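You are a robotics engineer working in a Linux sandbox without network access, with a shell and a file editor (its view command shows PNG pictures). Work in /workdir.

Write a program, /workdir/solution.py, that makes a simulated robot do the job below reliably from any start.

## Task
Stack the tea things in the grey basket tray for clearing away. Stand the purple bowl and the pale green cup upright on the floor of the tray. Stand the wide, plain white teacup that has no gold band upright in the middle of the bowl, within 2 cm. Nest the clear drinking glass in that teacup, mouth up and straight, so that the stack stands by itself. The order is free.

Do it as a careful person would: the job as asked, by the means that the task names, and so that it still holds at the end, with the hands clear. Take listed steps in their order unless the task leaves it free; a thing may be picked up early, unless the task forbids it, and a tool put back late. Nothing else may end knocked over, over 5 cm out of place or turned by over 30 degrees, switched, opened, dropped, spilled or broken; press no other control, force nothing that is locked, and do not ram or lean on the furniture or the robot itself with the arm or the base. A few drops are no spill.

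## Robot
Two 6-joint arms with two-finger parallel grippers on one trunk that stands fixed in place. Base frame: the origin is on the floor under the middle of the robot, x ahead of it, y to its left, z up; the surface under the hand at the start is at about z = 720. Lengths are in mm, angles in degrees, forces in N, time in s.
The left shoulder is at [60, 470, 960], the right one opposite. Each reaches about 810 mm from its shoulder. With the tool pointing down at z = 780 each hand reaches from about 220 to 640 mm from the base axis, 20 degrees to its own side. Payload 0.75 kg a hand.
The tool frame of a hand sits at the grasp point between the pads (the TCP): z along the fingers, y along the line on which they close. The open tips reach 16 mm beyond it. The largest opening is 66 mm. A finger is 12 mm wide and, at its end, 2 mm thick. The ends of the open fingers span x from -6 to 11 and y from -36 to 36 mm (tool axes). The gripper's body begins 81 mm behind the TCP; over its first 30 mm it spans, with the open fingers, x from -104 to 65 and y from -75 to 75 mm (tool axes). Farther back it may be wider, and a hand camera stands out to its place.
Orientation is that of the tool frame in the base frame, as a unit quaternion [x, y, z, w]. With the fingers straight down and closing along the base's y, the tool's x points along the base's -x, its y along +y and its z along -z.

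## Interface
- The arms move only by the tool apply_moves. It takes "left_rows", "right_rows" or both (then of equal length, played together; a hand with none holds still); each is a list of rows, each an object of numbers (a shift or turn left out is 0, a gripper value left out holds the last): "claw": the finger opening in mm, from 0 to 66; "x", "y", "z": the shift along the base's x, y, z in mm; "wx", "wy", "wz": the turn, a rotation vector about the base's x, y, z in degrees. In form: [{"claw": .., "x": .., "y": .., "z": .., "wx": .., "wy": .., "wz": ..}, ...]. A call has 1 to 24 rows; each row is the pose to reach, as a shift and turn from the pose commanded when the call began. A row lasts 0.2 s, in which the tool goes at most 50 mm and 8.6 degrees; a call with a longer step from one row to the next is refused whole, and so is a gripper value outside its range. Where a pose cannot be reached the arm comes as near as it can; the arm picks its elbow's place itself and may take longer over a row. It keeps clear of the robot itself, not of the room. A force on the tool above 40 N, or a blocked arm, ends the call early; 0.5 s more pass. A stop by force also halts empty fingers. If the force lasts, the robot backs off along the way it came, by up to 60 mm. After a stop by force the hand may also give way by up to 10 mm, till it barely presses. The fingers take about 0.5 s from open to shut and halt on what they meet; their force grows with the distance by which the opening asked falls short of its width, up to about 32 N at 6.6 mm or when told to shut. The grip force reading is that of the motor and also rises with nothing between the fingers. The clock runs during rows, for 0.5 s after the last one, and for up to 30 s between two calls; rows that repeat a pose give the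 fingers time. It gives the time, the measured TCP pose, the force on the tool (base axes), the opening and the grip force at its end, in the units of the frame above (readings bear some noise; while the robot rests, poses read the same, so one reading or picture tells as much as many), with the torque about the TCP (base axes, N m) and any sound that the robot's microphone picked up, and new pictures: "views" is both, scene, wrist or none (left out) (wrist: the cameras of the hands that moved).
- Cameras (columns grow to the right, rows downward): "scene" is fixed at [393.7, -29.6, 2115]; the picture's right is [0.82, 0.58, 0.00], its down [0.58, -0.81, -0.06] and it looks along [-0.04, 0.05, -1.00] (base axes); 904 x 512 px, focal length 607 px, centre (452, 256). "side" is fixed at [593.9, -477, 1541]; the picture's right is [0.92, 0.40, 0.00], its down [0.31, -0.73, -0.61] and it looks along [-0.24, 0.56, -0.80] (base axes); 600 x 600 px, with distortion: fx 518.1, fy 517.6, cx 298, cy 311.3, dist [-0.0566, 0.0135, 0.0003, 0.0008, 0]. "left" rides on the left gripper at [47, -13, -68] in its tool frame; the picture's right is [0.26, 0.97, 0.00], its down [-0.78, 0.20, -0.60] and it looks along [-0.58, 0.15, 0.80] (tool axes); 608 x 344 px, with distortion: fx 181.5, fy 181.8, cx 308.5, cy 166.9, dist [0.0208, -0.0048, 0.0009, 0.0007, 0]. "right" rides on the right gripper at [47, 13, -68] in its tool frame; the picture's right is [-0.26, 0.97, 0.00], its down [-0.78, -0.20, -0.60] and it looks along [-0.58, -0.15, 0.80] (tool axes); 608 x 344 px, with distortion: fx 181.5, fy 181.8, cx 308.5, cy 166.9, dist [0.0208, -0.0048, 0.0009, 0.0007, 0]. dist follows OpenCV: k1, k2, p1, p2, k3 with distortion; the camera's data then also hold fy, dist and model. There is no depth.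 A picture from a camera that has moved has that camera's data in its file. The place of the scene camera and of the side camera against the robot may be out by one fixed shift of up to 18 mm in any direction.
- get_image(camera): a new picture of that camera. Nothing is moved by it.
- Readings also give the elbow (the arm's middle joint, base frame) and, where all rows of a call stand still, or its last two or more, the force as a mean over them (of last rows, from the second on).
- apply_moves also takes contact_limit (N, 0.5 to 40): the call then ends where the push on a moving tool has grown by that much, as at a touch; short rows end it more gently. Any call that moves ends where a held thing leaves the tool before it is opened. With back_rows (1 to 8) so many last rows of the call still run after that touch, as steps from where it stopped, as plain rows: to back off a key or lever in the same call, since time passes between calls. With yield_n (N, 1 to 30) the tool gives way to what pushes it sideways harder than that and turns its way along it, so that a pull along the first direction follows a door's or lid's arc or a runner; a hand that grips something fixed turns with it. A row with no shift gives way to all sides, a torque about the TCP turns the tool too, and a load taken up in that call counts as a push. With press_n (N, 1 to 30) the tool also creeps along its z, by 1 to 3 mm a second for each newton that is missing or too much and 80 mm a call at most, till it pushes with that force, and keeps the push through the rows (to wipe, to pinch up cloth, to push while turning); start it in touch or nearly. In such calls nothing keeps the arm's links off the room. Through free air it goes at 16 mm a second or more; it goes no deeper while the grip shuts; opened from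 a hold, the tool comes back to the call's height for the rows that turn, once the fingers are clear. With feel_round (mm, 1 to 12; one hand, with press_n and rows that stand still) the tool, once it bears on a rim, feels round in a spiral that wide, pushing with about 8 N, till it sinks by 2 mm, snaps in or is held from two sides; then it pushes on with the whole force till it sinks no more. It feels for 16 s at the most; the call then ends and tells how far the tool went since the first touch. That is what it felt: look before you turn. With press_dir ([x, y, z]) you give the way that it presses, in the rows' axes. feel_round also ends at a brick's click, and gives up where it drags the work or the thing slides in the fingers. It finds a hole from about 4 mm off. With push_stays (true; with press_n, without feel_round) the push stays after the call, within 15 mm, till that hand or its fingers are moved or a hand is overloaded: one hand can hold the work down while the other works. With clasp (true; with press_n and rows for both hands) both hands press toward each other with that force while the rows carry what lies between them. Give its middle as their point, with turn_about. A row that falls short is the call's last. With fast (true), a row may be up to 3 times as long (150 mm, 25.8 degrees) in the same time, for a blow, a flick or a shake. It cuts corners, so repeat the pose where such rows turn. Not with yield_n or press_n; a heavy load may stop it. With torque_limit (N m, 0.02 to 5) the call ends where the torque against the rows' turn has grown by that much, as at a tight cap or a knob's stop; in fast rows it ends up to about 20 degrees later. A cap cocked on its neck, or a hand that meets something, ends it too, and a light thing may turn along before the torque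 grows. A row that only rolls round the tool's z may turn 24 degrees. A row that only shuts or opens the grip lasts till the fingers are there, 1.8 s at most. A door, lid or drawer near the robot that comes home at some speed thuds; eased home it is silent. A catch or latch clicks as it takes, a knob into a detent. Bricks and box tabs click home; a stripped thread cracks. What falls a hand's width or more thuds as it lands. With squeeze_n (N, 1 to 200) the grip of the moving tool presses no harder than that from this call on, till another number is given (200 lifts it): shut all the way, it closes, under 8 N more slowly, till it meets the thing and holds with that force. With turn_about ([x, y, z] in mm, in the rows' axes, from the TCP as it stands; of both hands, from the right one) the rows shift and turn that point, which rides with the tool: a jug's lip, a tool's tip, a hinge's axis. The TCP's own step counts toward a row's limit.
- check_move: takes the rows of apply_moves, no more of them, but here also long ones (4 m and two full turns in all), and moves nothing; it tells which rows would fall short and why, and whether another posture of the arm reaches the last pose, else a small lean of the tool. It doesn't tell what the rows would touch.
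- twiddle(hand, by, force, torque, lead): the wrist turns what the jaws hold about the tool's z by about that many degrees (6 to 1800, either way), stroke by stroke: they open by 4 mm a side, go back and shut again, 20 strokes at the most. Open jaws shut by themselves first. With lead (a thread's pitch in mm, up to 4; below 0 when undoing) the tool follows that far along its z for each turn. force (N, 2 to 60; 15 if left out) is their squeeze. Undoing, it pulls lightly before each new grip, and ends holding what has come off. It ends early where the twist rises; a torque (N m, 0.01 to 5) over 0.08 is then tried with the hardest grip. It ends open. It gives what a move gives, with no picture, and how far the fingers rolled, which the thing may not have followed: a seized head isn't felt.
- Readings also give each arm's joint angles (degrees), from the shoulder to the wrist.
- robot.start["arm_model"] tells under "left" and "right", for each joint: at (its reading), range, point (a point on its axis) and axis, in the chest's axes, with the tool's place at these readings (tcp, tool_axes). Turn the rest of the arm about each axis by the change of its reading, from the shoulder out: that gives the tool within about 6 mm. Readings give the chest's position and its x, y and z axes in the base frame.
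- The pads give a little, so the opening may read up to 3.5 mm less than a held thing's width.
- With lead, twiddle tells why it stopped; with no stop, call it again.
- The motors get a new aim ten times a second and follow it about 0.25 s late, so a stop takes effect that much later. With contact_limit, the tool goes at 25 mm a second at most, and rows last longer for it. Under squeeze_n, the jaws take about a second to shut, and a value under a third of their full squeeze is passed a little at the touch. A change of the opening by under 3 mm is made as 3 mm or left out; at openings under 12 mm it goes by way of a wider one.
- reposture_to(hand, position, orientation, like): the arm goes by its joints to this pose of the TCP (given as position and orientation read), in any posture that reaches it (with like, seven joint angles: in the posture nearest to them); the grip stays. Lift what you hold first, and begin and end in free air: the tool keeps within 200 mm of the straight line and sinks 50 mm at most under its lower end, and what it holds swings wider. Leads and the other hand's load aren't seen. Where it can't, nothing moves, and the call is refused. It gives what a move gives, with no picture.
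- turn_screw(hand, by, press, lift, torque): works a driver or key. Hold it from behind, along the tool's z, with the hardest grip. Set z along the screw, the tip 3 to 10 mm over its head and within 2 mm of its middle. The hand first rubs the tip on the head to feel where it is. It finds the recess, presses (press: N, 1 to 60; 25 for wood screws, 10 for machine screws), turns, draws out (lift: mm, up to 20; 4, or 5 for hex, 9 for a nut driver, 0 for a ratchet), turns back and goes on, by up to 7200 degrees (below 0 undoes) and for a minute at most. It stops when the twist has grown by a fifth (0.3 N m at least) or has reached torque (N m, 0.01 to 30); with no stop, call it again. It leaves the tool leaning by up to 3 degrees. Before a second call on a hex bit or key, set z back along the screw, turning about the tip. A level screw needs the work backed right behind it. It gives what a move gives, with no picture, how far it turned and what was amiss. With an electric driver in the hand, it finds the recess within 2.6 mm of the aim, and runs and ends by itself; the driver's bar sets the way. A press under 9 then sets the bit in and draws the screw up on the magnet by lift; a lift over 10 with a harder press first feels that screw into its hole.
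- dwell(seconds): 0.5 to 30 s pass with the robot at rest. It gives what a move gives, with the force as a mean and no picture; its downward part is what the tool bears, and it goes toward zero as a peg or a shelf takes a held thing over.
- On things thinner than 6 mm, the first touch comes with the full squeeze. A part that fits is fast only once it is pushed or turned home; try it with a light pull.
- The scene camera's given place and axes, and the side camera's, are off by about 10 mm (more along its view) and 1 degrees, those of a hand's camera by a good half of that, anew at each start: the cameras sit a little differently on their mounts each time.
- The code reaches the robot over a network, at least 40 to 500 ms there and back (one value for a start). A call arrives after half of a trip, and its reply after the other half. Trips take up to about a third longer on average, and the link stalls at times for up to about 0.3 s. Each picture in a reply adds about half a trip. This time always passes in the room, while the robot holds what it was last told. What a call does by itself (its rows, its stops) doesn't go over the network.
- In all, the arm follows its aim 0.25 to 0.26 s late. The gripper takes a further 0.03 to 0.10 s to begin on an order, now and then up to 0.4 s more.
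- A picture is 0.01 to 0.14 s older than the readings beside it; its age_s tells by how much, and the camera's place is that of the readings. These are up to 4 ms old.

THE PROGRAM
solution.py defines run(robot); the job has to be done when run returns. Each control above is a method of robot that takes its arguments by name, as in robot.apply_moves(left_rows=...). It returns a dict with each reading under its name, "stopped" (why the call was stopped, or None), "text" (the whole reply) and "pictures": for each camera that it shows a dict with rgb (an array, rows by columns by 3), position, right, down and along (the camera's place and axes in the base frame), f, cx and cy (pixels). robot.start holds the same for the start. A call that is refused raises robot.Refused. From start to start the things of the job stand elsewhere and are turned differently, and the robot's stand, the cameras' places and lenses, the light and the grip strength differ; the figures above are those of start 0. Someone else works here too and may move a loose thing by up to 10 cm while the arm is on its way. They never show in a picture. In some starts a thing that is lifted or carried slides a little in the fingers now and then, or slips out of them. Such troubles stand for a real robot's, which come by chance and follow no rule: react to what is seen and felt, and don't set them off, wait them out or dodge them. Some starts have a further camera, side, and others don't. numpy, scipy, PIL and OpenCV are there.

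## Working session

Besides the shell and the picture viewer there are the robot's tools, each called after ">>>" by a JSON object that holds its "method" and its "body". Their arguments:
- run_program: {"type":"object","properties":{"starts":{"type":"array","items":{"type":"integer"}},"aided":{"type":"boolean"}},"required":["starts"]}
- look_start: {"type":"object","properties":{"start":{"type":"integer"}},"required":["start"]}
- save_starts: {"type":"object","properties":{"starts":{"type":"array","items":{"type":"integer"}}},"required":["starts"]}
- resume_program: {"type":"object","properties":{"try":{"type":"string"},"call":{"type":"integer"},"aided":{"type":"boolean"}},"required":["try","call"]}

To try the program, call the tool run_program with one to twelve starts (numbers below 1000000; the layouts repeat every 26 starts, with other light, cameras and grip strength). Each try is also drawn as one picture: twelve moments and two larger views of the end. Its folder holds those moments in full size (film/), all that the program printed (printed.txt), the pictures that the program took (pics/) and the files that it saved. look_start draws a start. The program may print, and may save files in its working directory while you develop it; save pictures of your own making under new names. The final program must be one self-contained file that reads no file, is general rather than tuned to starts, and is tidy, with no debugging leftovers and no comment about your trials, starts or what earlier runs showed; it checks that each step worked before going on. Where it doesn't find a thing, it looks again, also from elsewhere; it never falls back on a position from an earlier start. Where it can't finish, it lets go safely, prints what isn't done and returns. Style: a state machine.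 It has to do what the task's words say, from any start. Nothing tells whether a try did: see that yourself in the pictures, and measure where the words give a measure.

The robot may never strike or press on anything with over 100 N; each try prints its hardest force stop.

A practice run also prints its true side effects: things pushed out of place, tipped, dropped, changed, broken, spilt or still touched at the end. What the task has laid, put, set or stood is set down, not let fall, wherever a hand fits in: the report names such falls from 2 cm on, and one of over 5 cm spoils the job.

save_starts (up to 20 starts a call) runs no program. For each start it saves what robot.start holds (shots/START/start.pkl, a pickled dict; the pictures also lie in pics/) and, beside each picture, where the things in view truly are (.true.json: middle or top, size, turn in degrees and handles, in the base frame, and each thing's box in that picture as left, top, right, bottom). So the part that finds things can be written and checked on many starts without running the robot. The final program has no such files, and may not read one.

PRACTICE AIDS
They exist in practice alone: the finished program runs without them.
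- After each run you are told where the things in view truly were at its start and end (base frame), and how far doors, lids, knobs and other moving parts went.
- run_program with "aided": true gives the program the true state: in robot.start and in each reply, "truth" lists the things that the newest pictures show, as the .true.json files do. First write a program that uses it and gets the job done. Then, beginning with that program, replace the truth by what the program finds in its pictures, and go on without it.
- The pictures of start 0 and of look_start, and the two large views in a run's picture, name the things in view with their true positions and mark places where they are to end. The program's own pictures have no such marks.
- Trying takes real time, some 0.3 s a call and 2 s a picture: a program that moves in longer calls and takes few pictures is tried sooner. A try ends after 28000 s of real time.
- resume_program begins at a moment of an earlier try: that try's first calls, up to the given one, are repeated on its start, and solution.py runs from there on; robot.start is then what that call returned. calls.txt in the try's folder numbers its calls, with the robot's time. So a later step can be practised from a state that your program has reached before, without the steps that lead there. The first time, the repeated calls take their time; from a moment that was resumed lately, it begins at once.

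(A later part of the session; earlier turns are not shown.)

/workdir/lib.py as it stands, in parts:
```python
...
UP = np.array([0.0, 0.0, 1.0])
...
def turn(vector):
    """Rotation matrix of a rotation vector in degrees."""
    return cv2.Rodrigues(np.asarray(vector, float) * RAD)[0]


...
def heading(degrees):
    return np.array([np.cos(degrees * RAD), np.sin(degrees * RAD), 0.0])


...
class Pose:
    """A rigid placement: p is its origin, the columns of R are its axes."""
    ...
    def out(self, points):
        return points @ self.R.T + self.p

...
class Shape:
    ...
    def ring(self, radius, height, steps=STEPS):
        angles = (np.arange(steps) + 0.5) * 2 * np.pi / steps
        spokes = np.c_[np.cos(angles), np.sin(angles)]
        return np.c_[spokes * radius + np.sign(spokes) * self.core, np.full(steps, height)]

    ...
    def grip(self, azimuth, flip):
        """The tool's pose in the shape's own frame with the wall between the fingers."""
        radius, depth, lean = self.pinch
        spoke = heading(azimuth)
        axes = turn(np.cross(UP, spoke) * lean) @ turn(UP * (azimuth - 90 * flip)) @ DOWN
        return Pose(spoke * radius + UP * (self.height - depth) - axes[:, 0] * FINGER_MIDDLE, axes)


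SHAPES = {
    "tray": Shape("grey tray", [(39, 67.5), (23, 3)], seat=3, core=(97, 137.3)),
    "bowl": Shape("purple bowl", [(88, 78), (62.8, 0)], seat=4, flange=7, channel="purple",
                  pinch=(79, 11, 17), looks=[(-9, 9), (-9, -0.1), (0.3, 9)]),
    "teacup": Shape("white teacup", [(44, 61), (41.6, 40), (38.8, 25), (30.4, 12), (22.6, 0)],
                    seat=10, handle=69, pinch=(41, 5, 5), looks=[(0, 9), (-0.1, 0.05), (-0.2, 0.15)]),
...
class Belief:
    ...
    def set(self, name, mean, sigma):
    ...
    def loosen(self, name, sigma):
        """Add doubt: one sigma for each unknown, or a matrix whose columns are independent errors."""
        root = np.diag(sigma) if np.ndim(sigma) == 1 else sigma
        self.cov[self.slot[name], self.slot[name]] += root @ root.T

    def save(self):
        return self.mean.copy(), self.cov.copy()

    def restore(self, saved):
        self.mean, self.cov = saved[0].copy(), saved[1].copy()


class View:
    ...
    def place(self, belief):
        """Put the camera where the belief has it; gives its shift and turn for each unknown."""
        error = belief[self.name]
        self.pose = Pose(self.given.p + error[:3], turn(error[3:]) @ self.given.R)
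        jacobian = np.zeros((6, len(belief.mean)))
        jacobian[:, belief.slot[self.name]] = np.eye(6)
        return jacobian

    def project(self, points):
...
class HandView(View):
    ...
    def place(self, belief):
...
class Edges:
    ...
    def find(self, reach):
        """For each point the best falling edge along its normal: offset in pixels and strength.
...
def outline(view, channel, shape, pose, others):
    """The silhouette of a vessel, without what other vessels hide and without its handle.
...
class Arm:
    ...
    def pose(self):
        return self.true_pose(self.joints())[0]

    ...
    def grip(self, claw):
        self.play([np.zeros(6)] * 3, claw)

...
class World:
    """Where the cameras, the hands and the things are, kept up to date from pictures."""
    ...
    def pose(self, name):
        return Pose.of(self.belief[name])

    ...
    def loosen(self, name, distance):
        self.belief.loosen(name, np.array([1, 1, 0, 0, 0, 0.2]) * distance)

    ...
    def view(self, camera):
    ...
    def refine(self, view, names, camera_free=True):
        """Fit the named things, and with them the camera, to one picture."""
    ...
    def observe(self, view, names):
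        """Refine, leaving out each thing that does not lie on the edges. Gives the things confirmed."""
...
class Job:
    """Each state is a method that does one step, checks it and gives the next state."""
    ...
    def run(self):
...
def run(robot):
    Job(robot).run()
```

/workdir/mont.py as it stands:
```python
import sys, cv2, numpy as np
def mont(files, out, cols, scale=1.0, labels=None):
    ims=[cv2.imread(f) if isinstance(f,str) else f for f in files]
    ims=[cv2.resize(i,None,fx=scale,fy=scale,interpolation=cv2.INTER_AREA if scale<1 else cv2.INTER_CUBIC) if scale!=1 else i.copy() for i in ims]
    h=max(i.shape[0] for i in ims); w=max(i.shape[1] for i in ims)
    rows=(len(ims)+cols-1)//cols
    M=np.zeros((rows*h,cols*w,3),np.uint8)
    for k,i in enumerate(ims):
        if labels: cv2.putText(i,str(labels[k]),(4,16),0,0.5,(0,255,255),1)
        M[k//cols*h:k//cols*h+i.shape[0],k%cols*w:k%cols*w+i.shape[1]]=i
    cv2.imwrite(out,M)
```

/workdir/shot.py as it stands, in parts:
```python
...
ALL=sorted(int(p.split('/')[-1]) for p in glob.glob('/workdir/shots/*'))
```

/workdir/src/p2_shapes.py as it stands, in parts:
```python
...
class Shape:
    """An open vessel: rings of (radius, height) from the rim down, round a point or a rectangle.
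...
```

```bash
cd /workdir && cat shot.py; python3 - <<'EOF'
import sys,json,glob; sys.path.insert(0,'/workdir')
import numpy as np, pickle
from shot import *
for s in ALL:
    if s>=39: continue
    f=sorted(glob.glob('/workdir/shots/%d/pics/*.true.json'%s)); T={}
    for g in f:
        j=json.load(open(g)); j=j if isinstance(j,list) else j.get('things',j)
        for o in j:
            if 'centre' in o and not (o['name']=='gold-banded cup' and o['centre'][0]>680): T[o['name']]=o
    print(s,' '.join('%s %s %s'%(k[:6],[int(v) for v in T[k]['centre'][:2]],int(T[k]['yaw'])) for k in ('grey basket tray','purple plastic bowl','teacup','gold-banded cup','drinking glass') if k in T))
st=pickle.load(open('/workdir/shots/0/start.pkl','rb')); print(st['arm_model']['right'])
EOF
```

```text
from lib import *
import json,pickle,glob
np.set_printoptions(precision=2, suppress=True, linewidth=200)
KEY={'purple plastic bowl':'bowl','teacup':'teacup','gold-banded cup':'cup','drinking glass':'glass','grey basket tray':'tray'}
def tpose(k,o):
    off={'teacup':12.5,'cup':14.5}.get(k,0)
    return Pose(np.r_[o['centre'][:2],o['foot_top_z'][0]]-off*heading(o['yaw']),turn(UP*o['yaw']))
def shot(s):
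    d=pickle.load(open(f'/workdir/shots/{s}/start.pkl','rb')); T={}
    for c in d['pictures']:
        for o in json.load(open(f'/workdir/shots/{s}/pics/000_{c}.true.json'))['things']:
            k=KEY.get(o['name'])
            if k and 'centre' in o:
                if k=='cup' and o['centre'][0]>680: T['mug']=tpose(k,o)
                else: T[k]=tpose(k,o)
    return d,T
ALL=sorted(int(p.split('/')[-1]) for p in glob.glob('/workdir/shots/*'))
0 grey b [441, -38] -91 purple [323, 320] -24 teacup [520, 178] -90 gold-b [435, -304] -90 drinki [320, -290] -90
1 grey b [440, 0] -90 purple [329, 299] 62 teacup [520, 228] -90 gold-b [435, -254] -90 drinki [320, -240] -90
2 grey b [440, 0] -90 purple [325, 306] -28 teacup [520, 228] -90 gold-b [435, -254] -90 drinki [320, -240] -90
3 grey b [376, -15] -94 purple [340, 277] -121 teacup [520, 228] -90 gold-b [435, -254] -90 drinki [320, -240] -90
4 grey b [413, -83] 82 purple [314, 345] -143 teacup [520, 178] -90 gold-b [435, -304] -90 drinki [320, -290] -90
5 grey b [448, -22] -79 purple [324, 354] 135 teacup [520, 228] -90 gold-b [435, -254] -90 drinki [320, -240] -90
6 grey b [467, -19] -91 purple [340, 282] 152 teacup [520, 228] -90 gold-b [435, -254] -90 drinki [320, -240] -90
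7 grey b [453, -52] 93 purple [319, 280] -168 teacup [520, 178] -90 gold-b [435, -304] -90 drinki [320, -290] -90
8 grey b [400, 2] 88 purple [364, 344] 4 teacup [520, 228] -90 gold-b [435, -254] -90 drinki [320, -240] -90
9 grey b [460, -11] -90 purple [321, 372] 56 teacup [520, 228] -90 gold-b [435, -254] -90 drinki [320, -240] -90
10 grey b [417, -38] -92 purple [338, 367] 134 teacup [520, 228] -90 gold-b [435, -254] -90 drinki [320, -240] -90
11 grey b [410, -17] 86 purple [312, 281] 32 teacup [520, 228] -90 gold-b [435, -254] -90 drinki [320, -240] -90
12 grey b [440, -50] -90 purple [360, 211] -89 teacup [520, 178] -90 gold-b [435, -304] -90 drinki [320, -290] -90
26 grey b [441, -38] -91 purple [323, 320] -24 teacup [520, 178] -90 gold-b [435, -304] -90 drinki [320, -290] -90
27 grey b [440, 0] -90 purple [329, 299] 62 teacup [520, 228] -90 gold-b [435, -254] -90 drinki [320, -240] -90
28 grey b [440, 0] -90 purple [325, 306] -28 teacup [520, 228] -90 gold-b [435, -254] -90 drinki [320, -240] -90
29 grey b [376, -15] -94 purple [340, 277] -121 teacup [520, 228] -90 gold-b [435, -254] -90 drinki [320, -240] -90
30 grey b [413, -83] 82 purple [314, 345] -143 teacup [520, 178] -90 gold-b [435, -304] -90 drinki [320, -290] -90
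31 grey b [448, -22] -79 purple [324, 354] 135 teacup [520, 228] -90 gold-b [435, -254] -90 drinki [320, -240] -90
32 grey b [467, -19] -91 purple [340, 282] 152 teacup [520, 228] -90 gold-b [435, -254] -90 drinki [320, -240] -90
33 grey b [453, -52] 93 purple [319, 280] -168 teacup [520, 178] -90 gold-b [435, -304] -90 drinki [320, -290] -90
34 grey b [400, 2] 88 purple [364, 344] 4 teacup [520, 228] -90 gold-b [435, -254] -90 drinki [320, -240] -90
35 grey b [460, -11] -90 purple [321, 372] 56 teacup [520, 228] -90 gold-b [435, -254] -90 drinki [320, -240] -90
36 grey b [417, -38] -92 purple [338, 367] 134 teacup [520, 228] -90 gold-b [435, -254] -90 drinki [320, -240] -90
37 grey b [410, -17] 86 purple [312, 281] 32 teacup [520, 228] -90 gold-b [435, -254] -90 drinki [320, -240] -90
38 grey b [440, -50] -90 purple [360, 211] -89 teacup [520, 178] -90 gold-b [435, -304] -90 drinki [320, -290] -90
{'at': [51.35, 13.96, 0.0, 77.26, -0.04, 89.44, 51.29], 'range': [[-175.0, 175.0], [-104.0, 70.0], [0.0, 0.0], [2.0, 178.0], [-175.0, 175.0], [-105.0, 126.0], [-175.0, 175.0]], 'point': [[60.0, -470.0, -48.0], [60.0, -470.0, 0.0], [60.0, -470.0, 0.0], [141.3, -368.3, 276.8], [266.2, -212.2, 272.5], [328.6, -134.1, 270.4], [327.9, -135.1, 165.6]], 'axis': [[0.0, 0.0, 1.0], [-0.781, 0.6245, 0.0], [0.0, 0.0, 0.0], [-0.781, 0.6245, 0.0], [0.6244, 0.7808, -0.0214], [-0.781, 0.6245, -0.0008], [-0.0066, -0.0095, -0.9999]], 'slides': [False, False, False, False, False, False, False], 'tcp': [327.4, -136.0, 70.6], 'tool_axes': [[-1.0, -0.0002, 0.0058], [-0.0003, 1.0, -0.0095], [-0.0058, -0.0095, -0.9999]]}
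```

```bash
cd /workdir && for s in 1 2 3 4 5 6; do echo "## $s"; awk '/== lower glass/,0' runs/012_start$s/trace.txt | grep -v "move" | grep -v "==" | cut -c1-150 | grep -E "held| w |at glass|scene|side" ; done; grep -h "held bowl" runs/012_start*/trace.txt | awk 'NR%5==1' | cut -c1-150
```

```text
## 1
150  held glass [-0.7  0.3  0.4  0.1  0.2 -0.4] [377.6   0.2 806.1  -0.3   0.1 104.9] TRUE [385.   1. 804.] tilt 1 yaw 19.0
152  held glass [ 0.6 -0.1  0.2 -0.  -0.5 -0. ] [377.1   0.6 776.1   0.4  -0.1 105.1] TRUE [385.   1. 773.] tilt 1 yaw 20.0
154  held glass [ 0.4 -0.9  1.8 -0.5 -0.1  0.3] [377.9   2.2 751.1   0.6  -0.6 105.5] TRUE [385.   3. 747.] tilt 1 yaw 20.0
155  w 3.4 TRUE [385.   2. 737.] tilt 1 yaw 19.0
157  w 30.4 TRUE [385.   2. 737.] tilt 1 yaw 19.0
158  at glass [380.1   0.7 739.3   0.4  -1.1 104.7] TRUE [385.   2. 737.] tilt 1 yaw 19.0
163   fit#134 scene tray 200/1.00 bowl 91/1.00 teacup 28/0.82 cup 38/0.97 glass 93/0.68
164   fit#135 side tray 181/0.95 bowl 72/0.96 teacup 28/0.29 cup 43/0.95 glass 84/0.55
164   fit#136 side tray 181/0.95 bowl 72/0.96 cup 43/0.95 glass 84/0.55
## 2
180  held glass [ 0.3 -0.6 -0.5 -0.  -0.2  0.4] [374.9   4.2 803.7   0.3   0.3 120.7] TRUE [374.   2. 800.] tilt 4 yaw 39.0
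184  held glass [-2.7  5.7 -0.2  2.8  1.9 -0.1] [369.6  -5.2 766.5  -3.6   2.2 119.7] TRUE [374.  -1. 762.] tilt 5 yaw 38.0
187  held glass [-3.   3.5  0.5  1.1  1.4 -1.4] [373.8  -1.3 750.7  -1.6   0.1 118.5] TRUE [377.   3. 749.] tilt 1 yaw 38.0
188  w 2.4 TRUE [377.   7. 738.] tilt 1 yaw 39.0
190  w 29.7 TRUE [377.   6. 738.] tilt 1 yaw 39.0
191  at glass [376.5   1.8 738.1  -0.8  -1.8 119.9] TRUE [377.   6. 738.] tilt 1 yaw 39.0
196   fit#152 scene tray 166/1.00 bowl 77/0.61 teacup 22/0.77 cup 31/0.87 glass 76/0.74
197   fit#153 side tray 135/0.94 bowl 56/0.68 teacup 22/0.45 cup 30/0.90 glass 62/0.61
197   fit#154 side tray 135/0.94 bowl 56/0.66 cup 30/0.90 glass 62/0.60
## 3
166  held glass [-5.8  2.  -1.   0.8  2.8 -0.9] [320.4   4.5 806.1   2.5   1.4 -45.7] TRUE [326.  -2. 807.] tilt 3 yaw -136.0
170  held glass [-6.9  7.9  0.1  4.4  3.2 -0.5] [323.5   7.6 772.1   4.9  -0.7 -45.7] TRUE [327.  -6. 773.] tilt 6 yaw -136.0
173  held glass [ 1.1  1.8 -0.8  0.9 -0.4  0. ] [322.9  -3.1 746.4   0.1  -0.7 -44.7] TRUE [325. -12. 744.] tilt 9 yaw -135.0
175  w 3.4 TRUE [326.  -8. 731.] tilt 8 yaw -135.0
177  w 30.2 TRUE [326.  -8. 731.] tilt 9 yaw -135.0
178  at glass [325.5  -2.7 735.4  -1.4  -0.6 -45.1] TRUE [326.  -8. 731.] tilt 9 yaw -135.0
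183   fit#149 scene tray 160/1.00 bowl 77/1.00 teacup 23/0.09 cup 30/1.00 glass 76/0.64
183   fit#150 scene tray 160/1.00 bowl 77/1.00 cup 30/1.00 glass 76/0.64
184   fit#151 side tray 185/0.97 bowl 76/0.96 teacup 28/0.25 cup 39/0.64 glass 84/0.63
184   fit#152 side tray 185/0.97 bowl 76/0.96 cup 39/0.64 glass 84/0.63
## 4
155  held glass [ 0.5  4.1 -1.9  1.8 -0.7 -1.3] [357.9 -55.1 803.9   1.2   1.4  58.7] TRUE [355. -55. 801.] tilt 3 yaw -30.0
157  held glass [ 0.8 -2.   0.5 -0.8 -0.1  1. ] [363.9 -56.  776.4   0.3  -0.6  60.7] TRUE [358. -55. 775.] tilt 2 yaw -29.0
159  held glass [-0.3  0.   0.1 -0.2  0.1 -0.4] [362.1 -56.9 751.   -0.3  -0.7  59.8] TRUE [357. -56. 748.] tilt 2 yaw -29.0
160  w 3.9 TRUE [356. -54. 736.] tilt 2 yaw -29.0
162  w 30.0 TRUE [356. -55. 736.] tilt 2 yaw -29.0
163  at glass [360.9 -58.1 738.   -1.6  -0.   60. ] TRUE [356. -55. 736.] tilt 2 yaw -29.0
168   fit#137 scene tray 143/1.00 bowl 68/1.00 teacup 32/0.56 cup 26/0.92 glass 55/0.69
169   fit#138 side tray 173/0.96 bowl 69/1.00 teacup 26/0.46 cup 37/1.00 glass 80/0.68
169   fit#139 side tray 173/0.96 bowl 69/1.00 cup 37/1.00 glass 80/0.68
## 5
152  held glass [ 0.3  0.7 -0.2  0.1 -0.1 -0.3] [377.5  -4.9 802.4  -0.4   0.2 104.8] TRUE [388.  -7. 800.] tilt 0 yaw 18.0
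156  held glass [-0.4 -0.4 -0.1  0.3 -0.3 -0. ] [378.3  -5.8 769.8   0.1   0.1 104.9] TRUE [389.  -8. 767.] tilt 1 yaw 19.0
160  held glass [ 0.9 -0.8  1.1 -0.4 -0.   0.7] [378.   -4.6 750.   -0.1  -0.3 105.7] TRUE [388.  -7. 747.] tilt 1 yaw 19.0
161  w 3.6 TRUE [389.  -5. 737.] tilt 1 yaw 18.0
163  w 30.4 TRUE [389.  -5. 737.] tilt 1 yaw 18.0
164  at glass [379.3  -2.2 736.7   0.5   0.  105.3] TRUE [389.  -5. 737.] tilt 1 yaw 18.0
169   fit#134 scene tray 216/1.00 bowl 99/0.99 teacup 32/0.59 cup 42/0.93 glass 95/0.63
170   fit#135 side tray 180/0.96 bowl 74/0.97 teacup 28/0.29 cup 41/0.95 glass 84/0.67
170   fit#136 side tray 180/0.96 bowl 74/0.97 cup 41/0.95 glass 84/0.67
## 6
149  held glass [ 1.2 -9.  -1.9 -4.3 -0.7  1.7] [ 396.5    4.8  802.8    0.4    4.4 -103.8] TRUE [401.   5. 799.] tilt 3 yaw 165.0
153  held glass [ 0.1  0.6  0.2  0.2  0.  -0.2] [ 403.9    0.5  768.1   -0.5   -0.1 -105.1] TRUE [405.   1. 766.] tilt 1 yaw 164.0
157  held glass [-0.8  0.9  0.1  0.1  0.3 -0.8] [ 404.4    0.7  746.7    0.1    0.2 -105.9] TRUE [405.   0. 745.] tilt 1 yaw 164.0
158  w 3.5 TRUE [406.   3. 738.] tilt 1 yaw 166.0
160  w 30.5 TRUE [406.   3. 737.] tilt 1 yaw 166.0
161  at glass [ 405.7    5.6  736.2    0.6   -0.2 -104.7] TRUE [406.   3. 737.] tilt 1 yaw 166.0
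166   fit#136 scene tray 175/1.00 bowl 80/1.00 teacup 23/0.35 cup 33/0.88 glass 77/0.65
166   fit#137 scene tray 175/1.00 bowl 80/1.00 cup 33/0.88 glass 77/0.65
167   fit#138 side tray 137/0.99 bowl 56/0.98 teacup 20/0.50 cup 31/0.97 glass 64/0.70
 36  held bowl [ 1.   5.4 -1.2  0.5 -1.1 -3.1] [322.8 304.6 739.4   0.6  -0.6  -2.8] TRUE [326. 305. 737.] tilt 1 yaw 59.0
 39  held bowl [ 3.7 -6.9  0.1  0.5 -0.2  5.2] [325.4 297.3 741.4   0.5  -0.1   5.2] TRUE [327. 299. 740.] tilt 1 yaw -21.0
 51  held bowl [ 2.3  1.3 -1.2  0.2 -0.9 -0.4] [337.  374.4 740.9  -0.1  -0.8  -0.9] TRUE [338. 375. 739.] tilt 1 yaw -123.0
 39  held bowl [ 2.9 -0.1 -0.6  0.4 -1.2  0.3] [315.2 341.4 742.5   0.3  -1.   -0.1] TRUE [315. 344. 740.] tilt 1 yaw -143.0
 37  held bowl [ 3.  -7.3 -2.5  0.4 -1.6  4.9] [317.8 351.6 738.5   0.2  -1.9   5. ] TRUE [324. 347. 735.] tilt 2 yaw 140.0
 38  held bowl [ 3.5 -7.7  0.1  1.1  0.4  6.2] [340.7 274.4 742.    1.    0.8   6.2] TRUE [341. 274. 740.] tilt 1 yaw 159.0
```

```bash
cd /workdir && awk '/== take glass/,0' runs/012_start3/trace.txt | cut -c1-170 | head -60
```

```text
155 == take glass cpu 17
156   move right [ 352.7 -228.6  818.2] v 8 err [-0.2  0.4  0.1  0.  -0.3 -0.1] F [3.2 1.6 6.3] w 30.4 elb 108 j6 -73 lead 1.0 
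157   fit#132 right tray 62/0.48 bowl 35/1.00 teacup 29/0.93 cup 0/0.00 glass 247/0.64
157   fit#133 right bowl 35/0.97 teacup 28/0.96 cup 0/0.00 glass 247/0.64
157  at glass [ 322.8 -241.3  719.8   -0.1    0.     0. ] TRUE [ 320. -240.  720.] tilt 0 yaw -90.0
158  w 3.8 TRUE [ 319. -241.  720.] tilt 1 yaw -88.0
158 == lift glass cpu 17
159   move right [ 351.3 -227.9  842.5] v 7 err [-3.5 -2.6 -5.9 -0.4  0.7  0.1] F [ -1.2   0.5 -12.5] w 3.8 elb 108 j6 -73 lead -1.0 
160   fit#134 right tray 62/0.65 bowl 3/1.00 teacup 2/1.00 cup 0/0.00
160   fit#135 right glass 201/0.66
160  held glass [-2.8  1.  -1.   1.2  1.5  0.7] [ 314.  -244.6  737.9    0.6    2.     0.7] TRUE [ 316. -244.  739.] tilt 0 yaw -87.0
160 == carry glass cpu 17
161   move right [ 344.4 -229.9  922.5] v 14 err [ 3.1  0.7  1.6  0.3 -0.1 -0. ] F [ 2.   0.9 -9.7] w 3.4 elb 102 j6 -71 lead -1.0 
162   move right [353.1 -12.8 922.5] v 18 err [ 2.3 -1.  -7.5 -2.1 -0.6  0.3] F [-17.2 -25.6  -7.3] w 3.4 elb 46 j6 -9 lead -0.7 
163   fit#136 right tray 72/1.00 bowl 41/1.00 teacup 31/1.00 cup 55/1.00
163   fit#137 right glass 201/0.63
163  held glass [-0.7 -2.3 -2.1 -1.9  0.2 -0.8] [320.9  -7.5 812.3  -3.4   0.9 -45.5] TRUE [324.  -5. 811.] tilt 5 yaw -137.0
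163  at teacup [ 322.4   -2.4  727.7   -0.2   -0.9 -120. ] TRUE [321.1  -0.1 727. ] tilt 0 yaw -119.0
163 == lower glass cpu 17
164   move right [353.7 -14.4 909.4] v 10 err [ -2.9   1.2 -18.   -1.8   1.2  -0.3] F [18.7 28.6 -1.3] w 3.4 elb 52 j6 -10 lead -1.2 
165   move right [353.7 -14.4 909.4] v 10 err [ 0.6  1.3  0.3 -0.  -0.   0.3] F [14.4 23.  -2.4] w 3.4 elb 53 j6 -10 lead -1.2 
166   fit#138 right tray 78/1.00 bowl 43/1.00 teacup 38/1.00 cup 62/0.98
166   fit#139 right glass 195/0.59
166  held glass [-5.8  2.  -1.   0.8  2.8 -0.9] [320.4   4.5 806.1   2.5   1.4 -45.7] TRUE [326.  -2. 807.] tilt 3 yaw -136.0
167   move right [354.  -14.8 877.9] v 10 err [ 0.6 -2.6  3.   0.7  0.1  0. ] F [4.2 4.  4.1] w 3.4 elb 57 j6 -10 lead 1.2 
168   move right [354.  -14.8 877.9] v 10 err [-1.2 -2.1 -3.4 -0.4  0.1 -0.1] F [-15.9 -22.7  -3.6] w 3.4 elb 56 j6 -10 lead 1.2 
169   move right [354.  -14.8 877.9] v 10 err [ 0.4  0.3 -0.3 -0.5  0.1 -0.2] F [-15.7 -22.7  -4.1] w 3.4 elb 54 j6 -10 lead 0.6 
170   fit#140 right tray 112/0.96 bowl 49/1.00 teacup 37/1.00 cup 69/0.99
170   fit#141 right glass 171/0.65
170  held glass [-6.9  7.9  0.1  4.4  3.2 -0.5] [323.5   7.6 772.1   4.9  -0.7 -45.7] TRUE [327.  -6. 773.] tilt 6 yaw -136.0
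171   move right [355.  -15.1 856.1] v 10 err [-1.3 -0.9 -5.1 -0.1  0.3  0.2] F [-16.5 -24.6  -2.2] w 3.4 elb 49 j6 -10 lead 1.1 
172   move right [355.  -15.1 856.1] v 10 err [-1.3 -0.5 -3.  -0.3  0.2  0.3] F [-3.3 -5.3 -0.4] w 3.4 elb 48 j6 -10 lead 0.9 
173   fit#142 right tray 128/1.00 bowl 65/1.00 teacup 33/0.42 cup 66/0.95
173   fit#143 right tray 128/1.00 bowl 65/1.00 cup 66/0.97
173   fit#144 right glass 168/0.58
173  held glass [ 1.1  1.8 -0.8  0.9 -0.4  0. ] [322.9  -3.1 746.4   0.1  -0.7 -44.7] TRUE [325. -12. 744.] tilt 9 yaw -135.0
173 == set_down glass cpu 18
174   move right [354.8 -14.9 839.4] v 4 err [-0.5  1.2  2.3  0.1 -0.2 -0. ] F [-15.6 -22.1  -0.1] w 3.4 elb 48 j6 -10 lead 1.2 
175   move right [354.8 -14.9 834.4] v 4 err [ 0.8  2.2  4.6  0.5 -0.3 -0.1] F [3.8 4.3 8.7] w 3.4 elb 48 j6 -10 lead 1.2 
175  w 3.4 TRUE [326.  -8. 731.] tilt 8 yaw -135.0
175 == release glass cpu 18
177   move right [358.3  -8.6 881.7] v 8 err [ 1.6 -0.1  2.6  0.   0.1 -0.2] F [-10.2 -16.3  -5.1] w 30.2 elb 39 j6 -10 lead -0.7 
177  w 30.2 TRUE [326.  -8. 731.] tilt 9 yaw -135.0
177 == check glass cpu 18
178   fit#145 right tray 126/1.00 bowl 88/1.00 teacup 29/0.28 cup 65/0.97 glass 151/0.64
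178   fit#146 right tray 126/1.00 bowl 88/1.00 cup 65/0.97 glass 151/0.64
178  at glass [325.5  -2.7 735.4  -1.4  -0.6 -45.1] TRUE [326.  -8. 731.] tilt 9 yaw -135.0
179   move right [359.5  -8.1 934.3] v 20 err [ 0.4  0.9 -6.4 -0.5  0.3 -0.2] F [-17.  -25.9  -5.5] w 30.2 elb 26 j6 -10 lead -0.3 
180   fit#147 right tray 118/1.00 bowl 85/1.00 teacup 26/0.46 cup 52/1.00 glass 120/0.56
180   fit#148 right tray 118/1.00 bowl 85/1.00 cup 52/1.00 glass 120/0.56
180 == choose glass cpu 19
182   move right [ 270. -450. 1040.] v 32 err [ 1.2  1.6  3.9 -0.2 -0.5  0.4] F [11.5  2.4  4.3] w 30.2 elb 119 j6 5 lead -0.7 
183   fit#149 scene tray 160/1.00 bowl 77/1.00 teacup 23/0.09 cup 30/1.00 glass 76/0.64
183   fit#150 scene tray 160/1.00 bowl 77/1.00 cup 30/1.00 glass 76/0.64
184   fit#151 side tray 185/0.97 bowl 76/0.96 teacup 28/0.25 cup 39/0.64 glass 84/0.63
184   fit#152 side tray 185/0.97 bowl 76/0.96 cup 39/0.64 glass 84/0.63
```

```bash
cd /workdir && python3 - <<'EOF'
import pickle,glob,numpy as np,cv2
from mont import mont
d='/workdir/runs/012_start3'; L=pickle.load(open(d+'/log.pkl','rb')); O=pickle.load(open(d+'/over.pkl','rb'))
ims=[];lab=[]
for k in (133,135,137,139,141,144):
    i,c,P=O[k]; sc=2.6
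    im=((L[i][2]['pictures'][c]['rgb'][...,::-1]/255.)**.7*255).astype(np.uint8); im=cv2.resize(im,None,fx=sc,fy=sc,interpolation=cv2.INTER_CUBIC)
    for u,v,h in P: cv2.circle(im,(int((u+.5)*sc),int((v+.5)*sc)),1,(0,255,0) if h else (0,0,255),-1)
    ims.append(im[int(60*sc):int(290*sc),int(190*sc):int(450*sc)]); lab.append(str(k))
mont(ims,'/workdir/v/a.png',3,1,lab)
EOF
```

```text
(no output)
```

View /workdir/v/a.png

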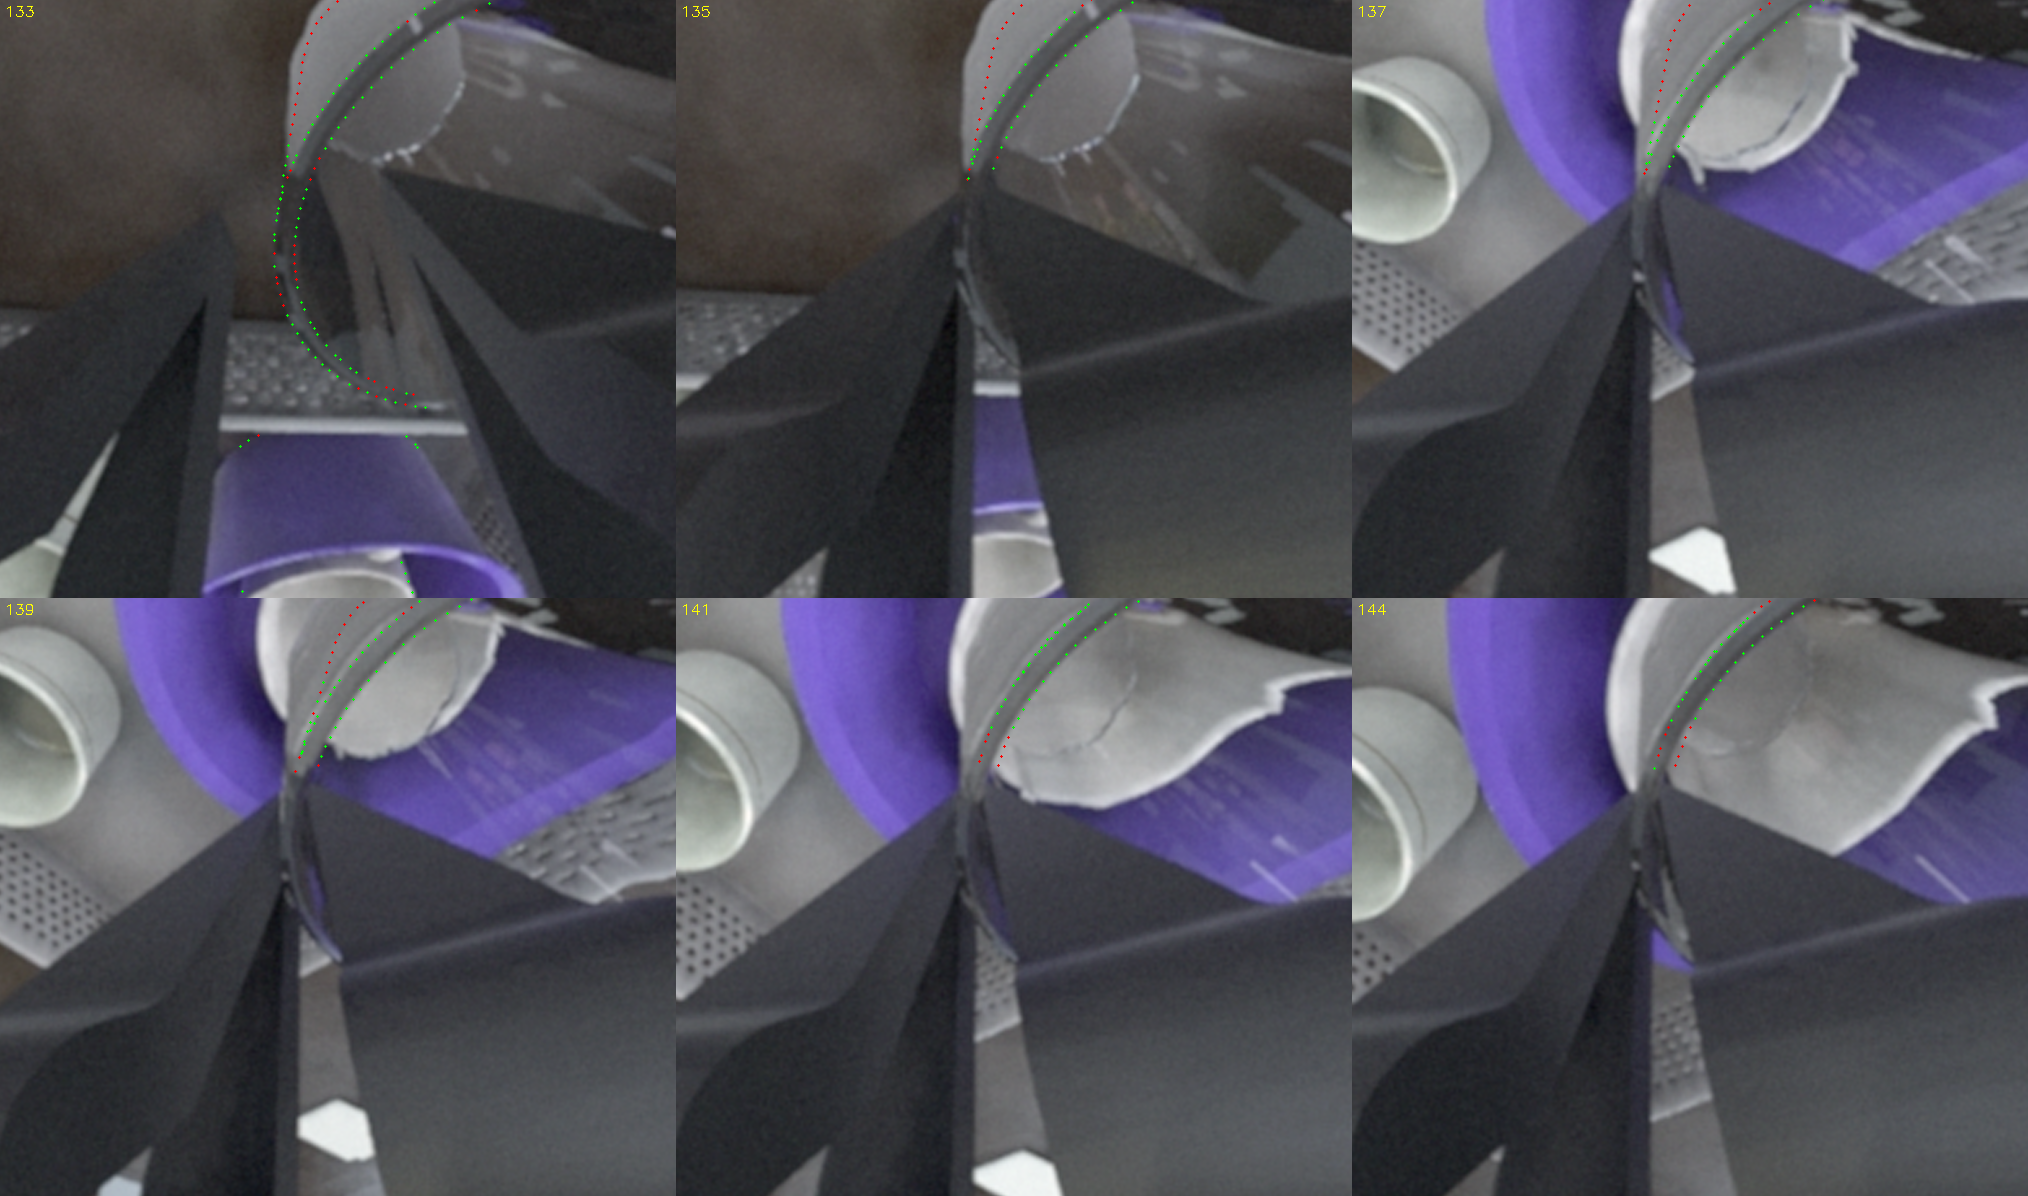

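```bash
cd /workdir && cp solution.py old/sol012.py && cat > cap.py <<'EOF'
"""capture world snapshots from logged runs using the run's own solution.py"""
import sys,pickle,glob,os,importlib.util,copy
import numpy as np
class Done(BaseException): pass
class Fake:
    class Refused(Exception): pass
    def __init__(s,d): s.log=pickle.load(open(d+'/log.pkl','rb')); s.start=s.log[0][2]; s.i=0
    def __getattr__(s,name):
        def call(**kw):
            s.i+=1
            if s.i>=len(s.log) or s.log[s.i][0]!=name: raise Done()
            if isinstance(s.log[s.i][2],str): raise s.Refused(s.log[s.i][2])
            return s.log[s.i][2]
        return call
def capture(d):
    spec=importlib.util.spec_from_file_location('m',d+'/solution.py'); S=importlib.util.module_from_spec(spec); spec.loader.exec_module(S)
    snaps=[]; J=[None]; init=S.Job.__init__
    def i2(s,r): init(s,r); J[0]=s
    S.Job.__init__=i2
    v=S.World.view
    def v2(s,camera):
        r=v(s,camera); j=J[0]
        state=[t for t in S.TRACE if '==' in t][-1].split()[2]
        snaps.append(dict(i=r.index,camera=camera,state=state,name=j.name,mean=s.belief.mean.copy(),cov=s.belief.cov.copy(),slot=dict(s.belief.slot),known=set(s.known),
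            grey=dict(s.grey),held=None if j.held is None else (j.held.p,j.held.R),grip=None if j.grip is None else (j.grip.p,j.grip.R),truth=copy.deepcopy(S.REC[0].truth)))
        return r
    S.World.view=v2
    os.makedirs('/workdir/runs/rep',exist_ok=True); os.chdir('/workdir/runs/rep'); f=Fake(d)
    try: S.run(f)
    except Done: print('diverged',d,f.i)
    pickle.dump(snaps,open(d+'/snaps.pkl','wb'))
if __name__=='__main__':
    for a in sys.argv[1:]:
        for d in sorted(glob.glob('/workdir/runs/%s*'%a)):
            if not os.path.exists(d+'/snaps.pkl'): capture(d)
EOF
cat > snap.py <<'EOF'
import pickle,glob,numpy as np,cv2
import lib as S
from lib import *
from mont import mont
np.set_printoptions(precision=1,suppress=True,linewidth=200,formatter={'float':lambda x:'%5.1f'%x})
class R:
    def __init__(s,log): s.log=log; s.start=log[0][2]
    def get_image(s,camera): return s.log[s.i][2]
def snaps(pat,pick=lambda s:True):
    for d in sorted(glob.glob('/workdir/runs/%s*'%pat)):
        log=pickle.load(open(d+'/log.pkl','rb')); r=R(log); w=World(r)
        for s in pickle.load(open(d+'/snaps.pkl','rb')):
            if not pick(s): continue
            for k,sl in s['slot'].items(): assert w.belief.slot[k]==sl,k
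            w.belief.restore((s['mean'],s['cov'])); w.known=set(s['known']); w.grey=dict(s['grey']); r.i=s['i']
            w.reply=[l[2] for l in log[:s['i']+1] if isinstance(l[2],dict) and 'left_joint angles' in l[2]][-1]
            s['run']=d.split('/')[-1]; s['rgb']=log[s['i']][2]['pictures'][s['camera']]['rgb']
            for k in ('held','grip'):
                if s[k] is not None: s[k]=Pose(*s[k])
            yield s,w,w.view(s['camera'])
def truepose(s,k):
    o=s['truth'][k]; return Pose(np.r_[o['centre'][:2],o['foot_top_z'][0]]-{'teacup':12.5,'cup':14.5}.get(k,0)*heading(o['yaw']),turn(UP*o['yaw']))
def draw(s,sets,sc=2,crop=None):
    im=((s['rgb'][...,::-1]/255.)**.7*255).astype(np.uint8); im=cv2.resize(im,None,fx=sc,fy=sc,interpolation=cv2.INTER_CUBIC)
    for px,c in sets:
        for u,v in px: cv2.circle(im,(int((u+.5)*sc),int((v+.5)*sc)),1,c,-1)
    if crop is not None:
        u,v,w,h=crop; im=cv2.getRectSubPix(im,(int(w*sc),int(h*sc)),(float(u*sc),float(v*sc)))
    return im
EOF
time python3 cap.py 011 012; cat mont.py; python3 - <<'EOF'
import sys; sys.path.insert(0,'/workdir')
from snap import *
ims=[];lab=[]
for s,w,v in snaps('012_start[1356]',lambda s:s['name']=='glass' and s['state'] in('approach','take')):
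    sh=SHAPES['glass']; p=w.pose('glass'); w.observe(v,SHAPES); p=w.pose('glass')
    c=v.project(p.out(UP*50))
    ims.append(draw(s,[(v.project(p.out(sh.ring(24,0,36))),(0,0,255)),(v.project(p.out(sh.ring(35.5,107.5,36))),(0,255,0))],2.2,(*c,220,160))); lab.append(s['run'][-1]+s['state'])
mont(ims,'/workdir/v/a.png',4,1,lab)
EOF
```

```text
diverged /workdir/runs/011_start0 161
approach: no grip on the pale green cup will do
approach: no grip on the pale green cup will do
approach: no grip on the pale green cup will do
approach: no grip on the pale green cup will do
approach: no grip on the pale green cup will do
approach: no grip on the pale green cup will do
diverged /workdir/runs/012_start1 134
approach: no grip on the pale green cup will do
approach: no grip on the pale green cup will do
approach: no grip on the pale green cup will do
approach: no grip on the pale green cup will do
approach: no grip on the pale green cup will do
approach: no grip on the pale green cup will do
approach: the white teacup is not where it was
approach: the drinking glass is not where it was
diverged /workdir/runs/012_start2 180
approach: the purple bowl is not where it was
diverged /workdir/runs/012_start3 166
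diverged /workdir/runs/012_start4 157
approach: no grip on the pale green cup will do
approach: no grip on the pale green cup will do
approach: no grip on the pale green cup will do
approach: no grip on the pale green cup will do
approach: no grip on the pale green cup will do
approach: no grip on the pale green cup will do
diverged /workdir/runs/012_start5 152
approach: no grip on the pale green cup will do
approach: no grip on the pale green cup will do
approach: no grip on the pale green cup will do
approach: no grip on the pale green cup will do
approach: no grip on the pale green cup will do
approach: no grip on the pale green cup will do
diverged /workdir/runs/012_start6 149
import sys, cv2, numpy as np
def mont(files, out, cols, scale=1.0, labels=None):
    ims=[cv2.imread(f) if isinstance(f,str) else f for f in files]
    ims=[cv2.resize(i,None,fx=scale,fy=scale,interpolation=cv2.INTER_AREA if scale<1 else cv2.INTER_CUBIC) if scale!=1 else i.copy() for i in ims]
    h=max(i.shape[0] for i in ims); w=max(i.shape[1] for i in ims)
    rows=(len(ims)+cols-1)//cols
    M=np.zeros((rows*h,cols*w,3),np.uint8)
    for k,i in enumerate(ims):
        if labels: cv2.putText(i,str(labels[k]),(4,16),0,0.5,(0,255,255),1)
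        M[k//cols*h:k//cols*h+i.shape[0],k%cols*w:k%cols*w+i.shape[1]]=i
    cv2.imwrite(out,M)
real	1m41.335s
user	2m26.447s
sys	0m2.228s
```

View /workdir/v/a.png

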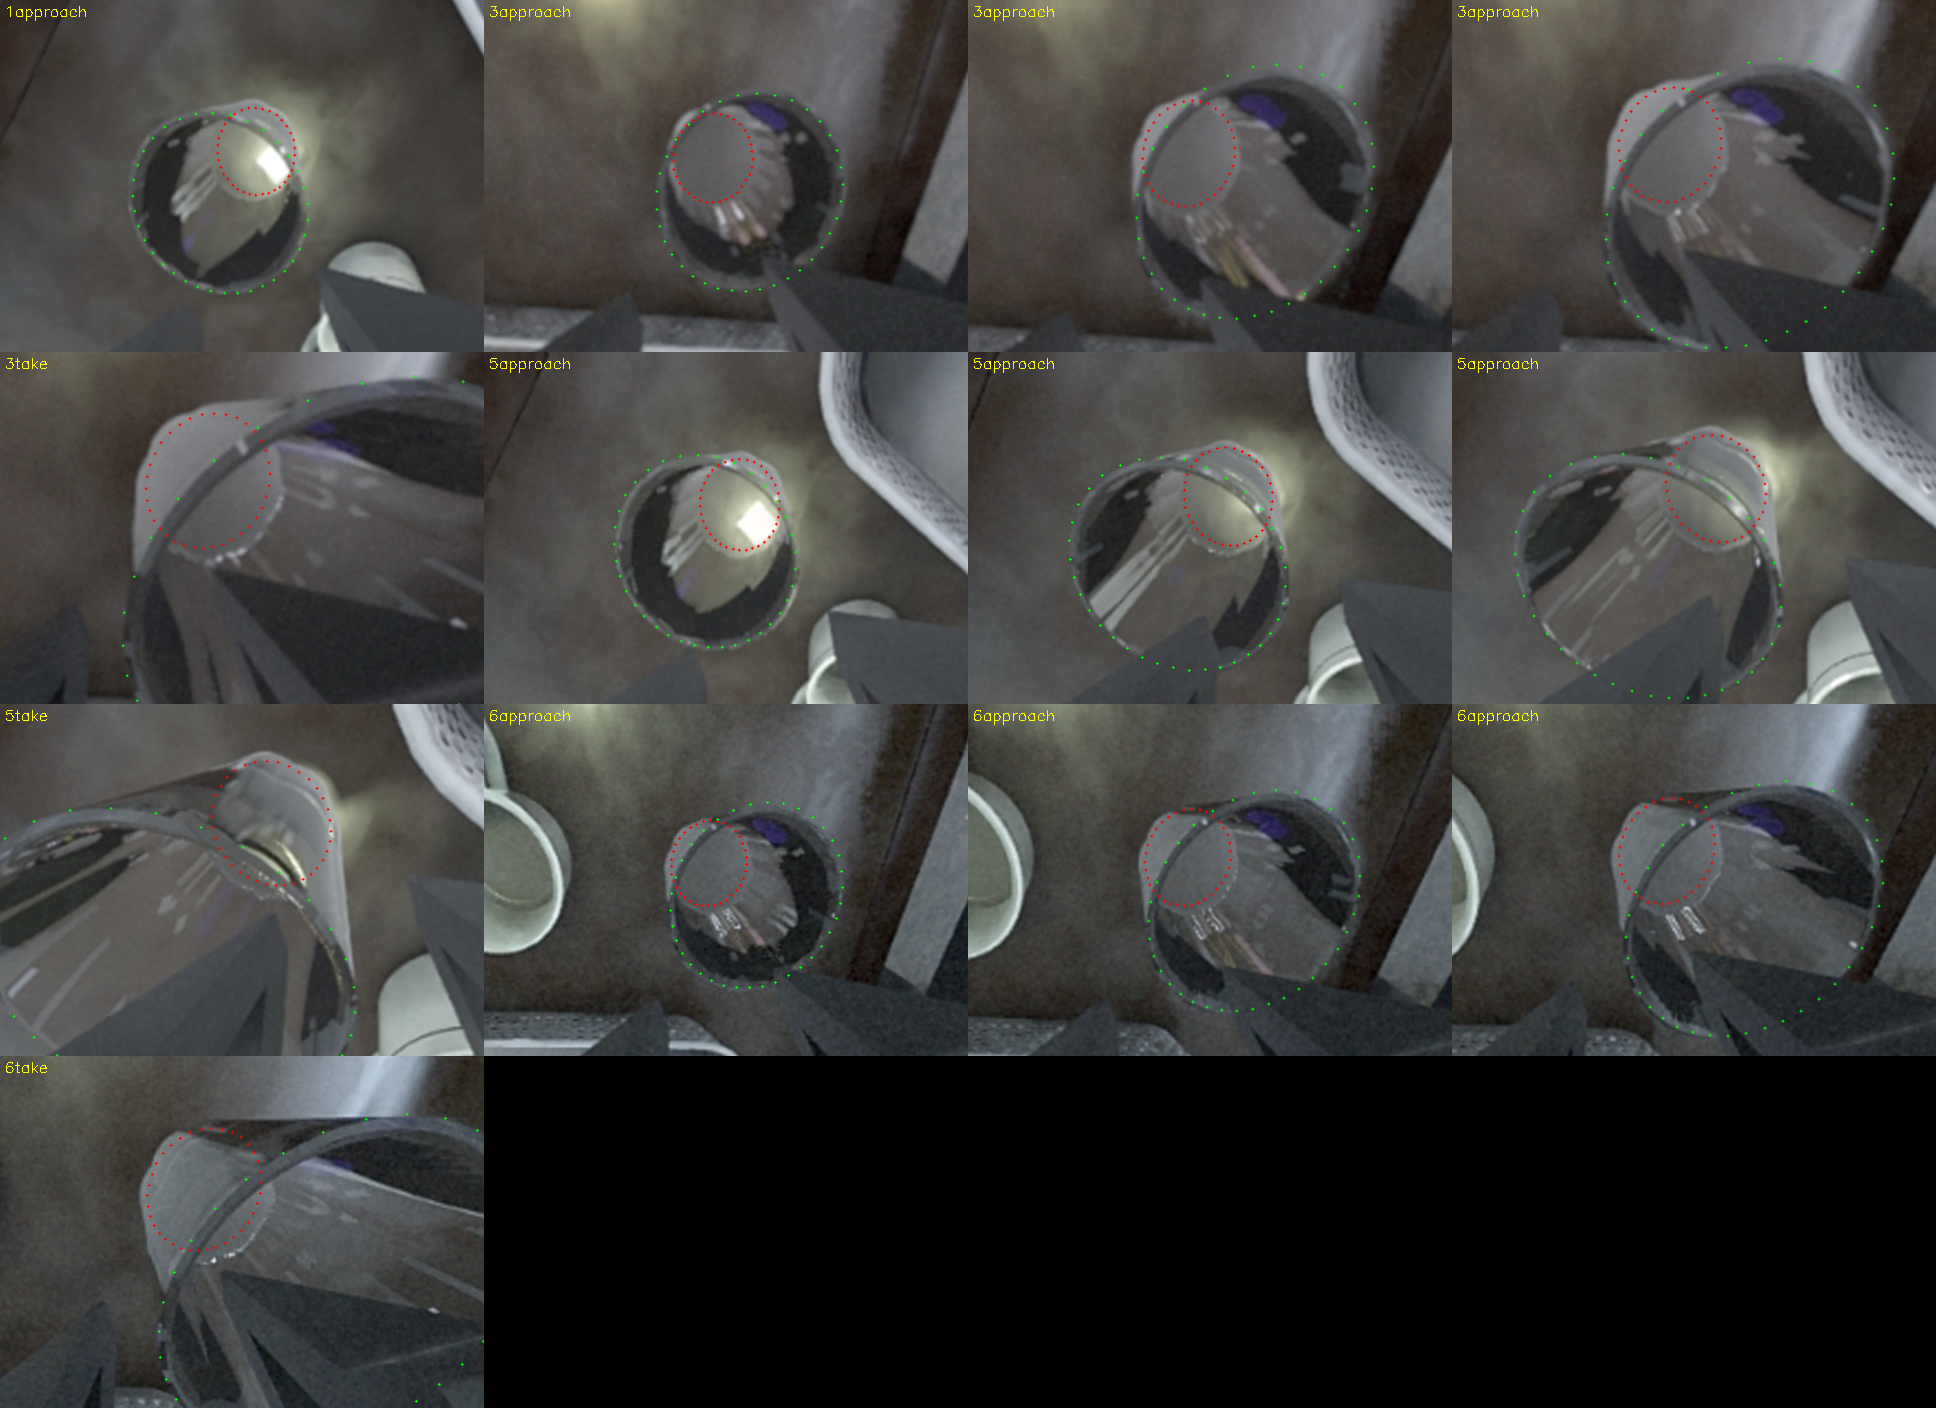

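```bash
cd /workdir && cat > e5.py <<'EOF'
from snap import *
D=[]
for s,w,v in snaps('01[12]',lambda s:s['name']=='glass' and s['state'] in('approach','take')):
    D.append((s,w,v,w.belief.save(),w.reply))
print(len(D))
def trial(rings):
    SHAPES['glass']=Shape('g',rings,channel='clear',pinch=(33,9,5)); out=[]
    for s,w,v,b,rep in D:
        w.belief.restore(b); w.known=set(SHAPES); w.loosen('glass',2); v.place(w.belief)
        r=w.refine(v,['glass'])['glass']
        if r.support<0.4: continue
        sh=SHAPES['glass']; e=outline(v,'clear',sh,w.pose('glass'),[]); o,st=e.find(3); z=e.points[:,2]-720
        ok=(np.abs(o)<1.3)&(st>3); foot=z<20; side=(z>20)&(z<100); rim=z>100
        out.append([r.support,ok[foot].mean() if foot.any() else np.nan,np.median(o[foot]) if foot.any() else np.nan,ok[side].mean() if side.any() else np.nan,np.median(o[side]) if side.any() else np.nan,ok[rim].mean()])
    print(rings,len(out),' '.join('%.2f'%x for x in np.nanmean(out,0)))
for f in (24,26,27,28,29): trial([(35.5,107.5),(f,0)])
for r in (34.5,35,36): trial([(r,107.5),(27.5,0)])
for h in (105,106.5,109): trial([(35.5,h),(27.5,0)])
EOF
python3 e5.py; python3 -c "
import json
for o in json.load(open('/workdir/shots/0/pics/000_scene.true.json'))['things']:
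    if o['name'] in('drinking glass','teacup','teacup top'): print(o)"
```

```text
28
[(35.5, 107.5), (24, 0)] 28 0.66 0.34 0.32 0.63 0.29 0.69
[(35.5, 107.5), (26, 0)] 28 0.69 0.64 0.57 0.80 -0.12 0.68
[(35.5, 107.5), (27, 0)] 28 0.70 0.76 0.18 0.73 -0.36 0.69
[(35.5, 107.5), (28, 0)] 28 0.67 0.74 -0.27 0.72 -0.46 0.66
[(35.5, 107.5), (29, 0)] 28 0.65 0.65 -0.73 0.61 -0.58 0.66
[(34.5, 107.5), (27.5, 0)] 28 0.64 0.73 -0.37 0.67 -0.32 0.63
[(35, 107.5), (27.5, 0)] 28 0.66 0.71 -0.15 0.69 -0.42 0.66
[(36, 107.5), (27.5, 0)] 28 0.71 0.83 0.02 0.76 -0.40 0.70
[(35.5, 105), (27.5, 0)] 28 0.66 0.80 0.12 0.74 -0.28 0.64
[(35.5, 106.5), (27.5, 0)] 28 0.68 0.74 0.11 0.74 -0.48 0.66
[(35.5, 109), (27.5, 0)] 28 0.69 0.76 -0.28 0.70 -0.47 0.68
{'name': 'teacup', 'centre': [520.0, 178.0, 751.0], 'size': [112.0, 86.0, 62.0], 'yaw': -90.0, 'tilt': 0, 'foot_top_z': [720.0, 782.0], 'handles': [[520.0, 125.0, 760.0]], 'box': [545, 228, 585, 274]}
{'name': 'drinking glass', 'centre': [320.0, -290.0, 774.0], 'size': [72.0, 70.0, 108.0], 'yaw': -90.0, 'tilt': 0, 'foot_top_z': [720.0, 828.0], 'box': [344, 359, 381, 393]}
{'name': 'teacup', 'top': [520.0, 190.0, 727.0], 'size': [35.0, 35.0], 'yaw': -90.0}
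```

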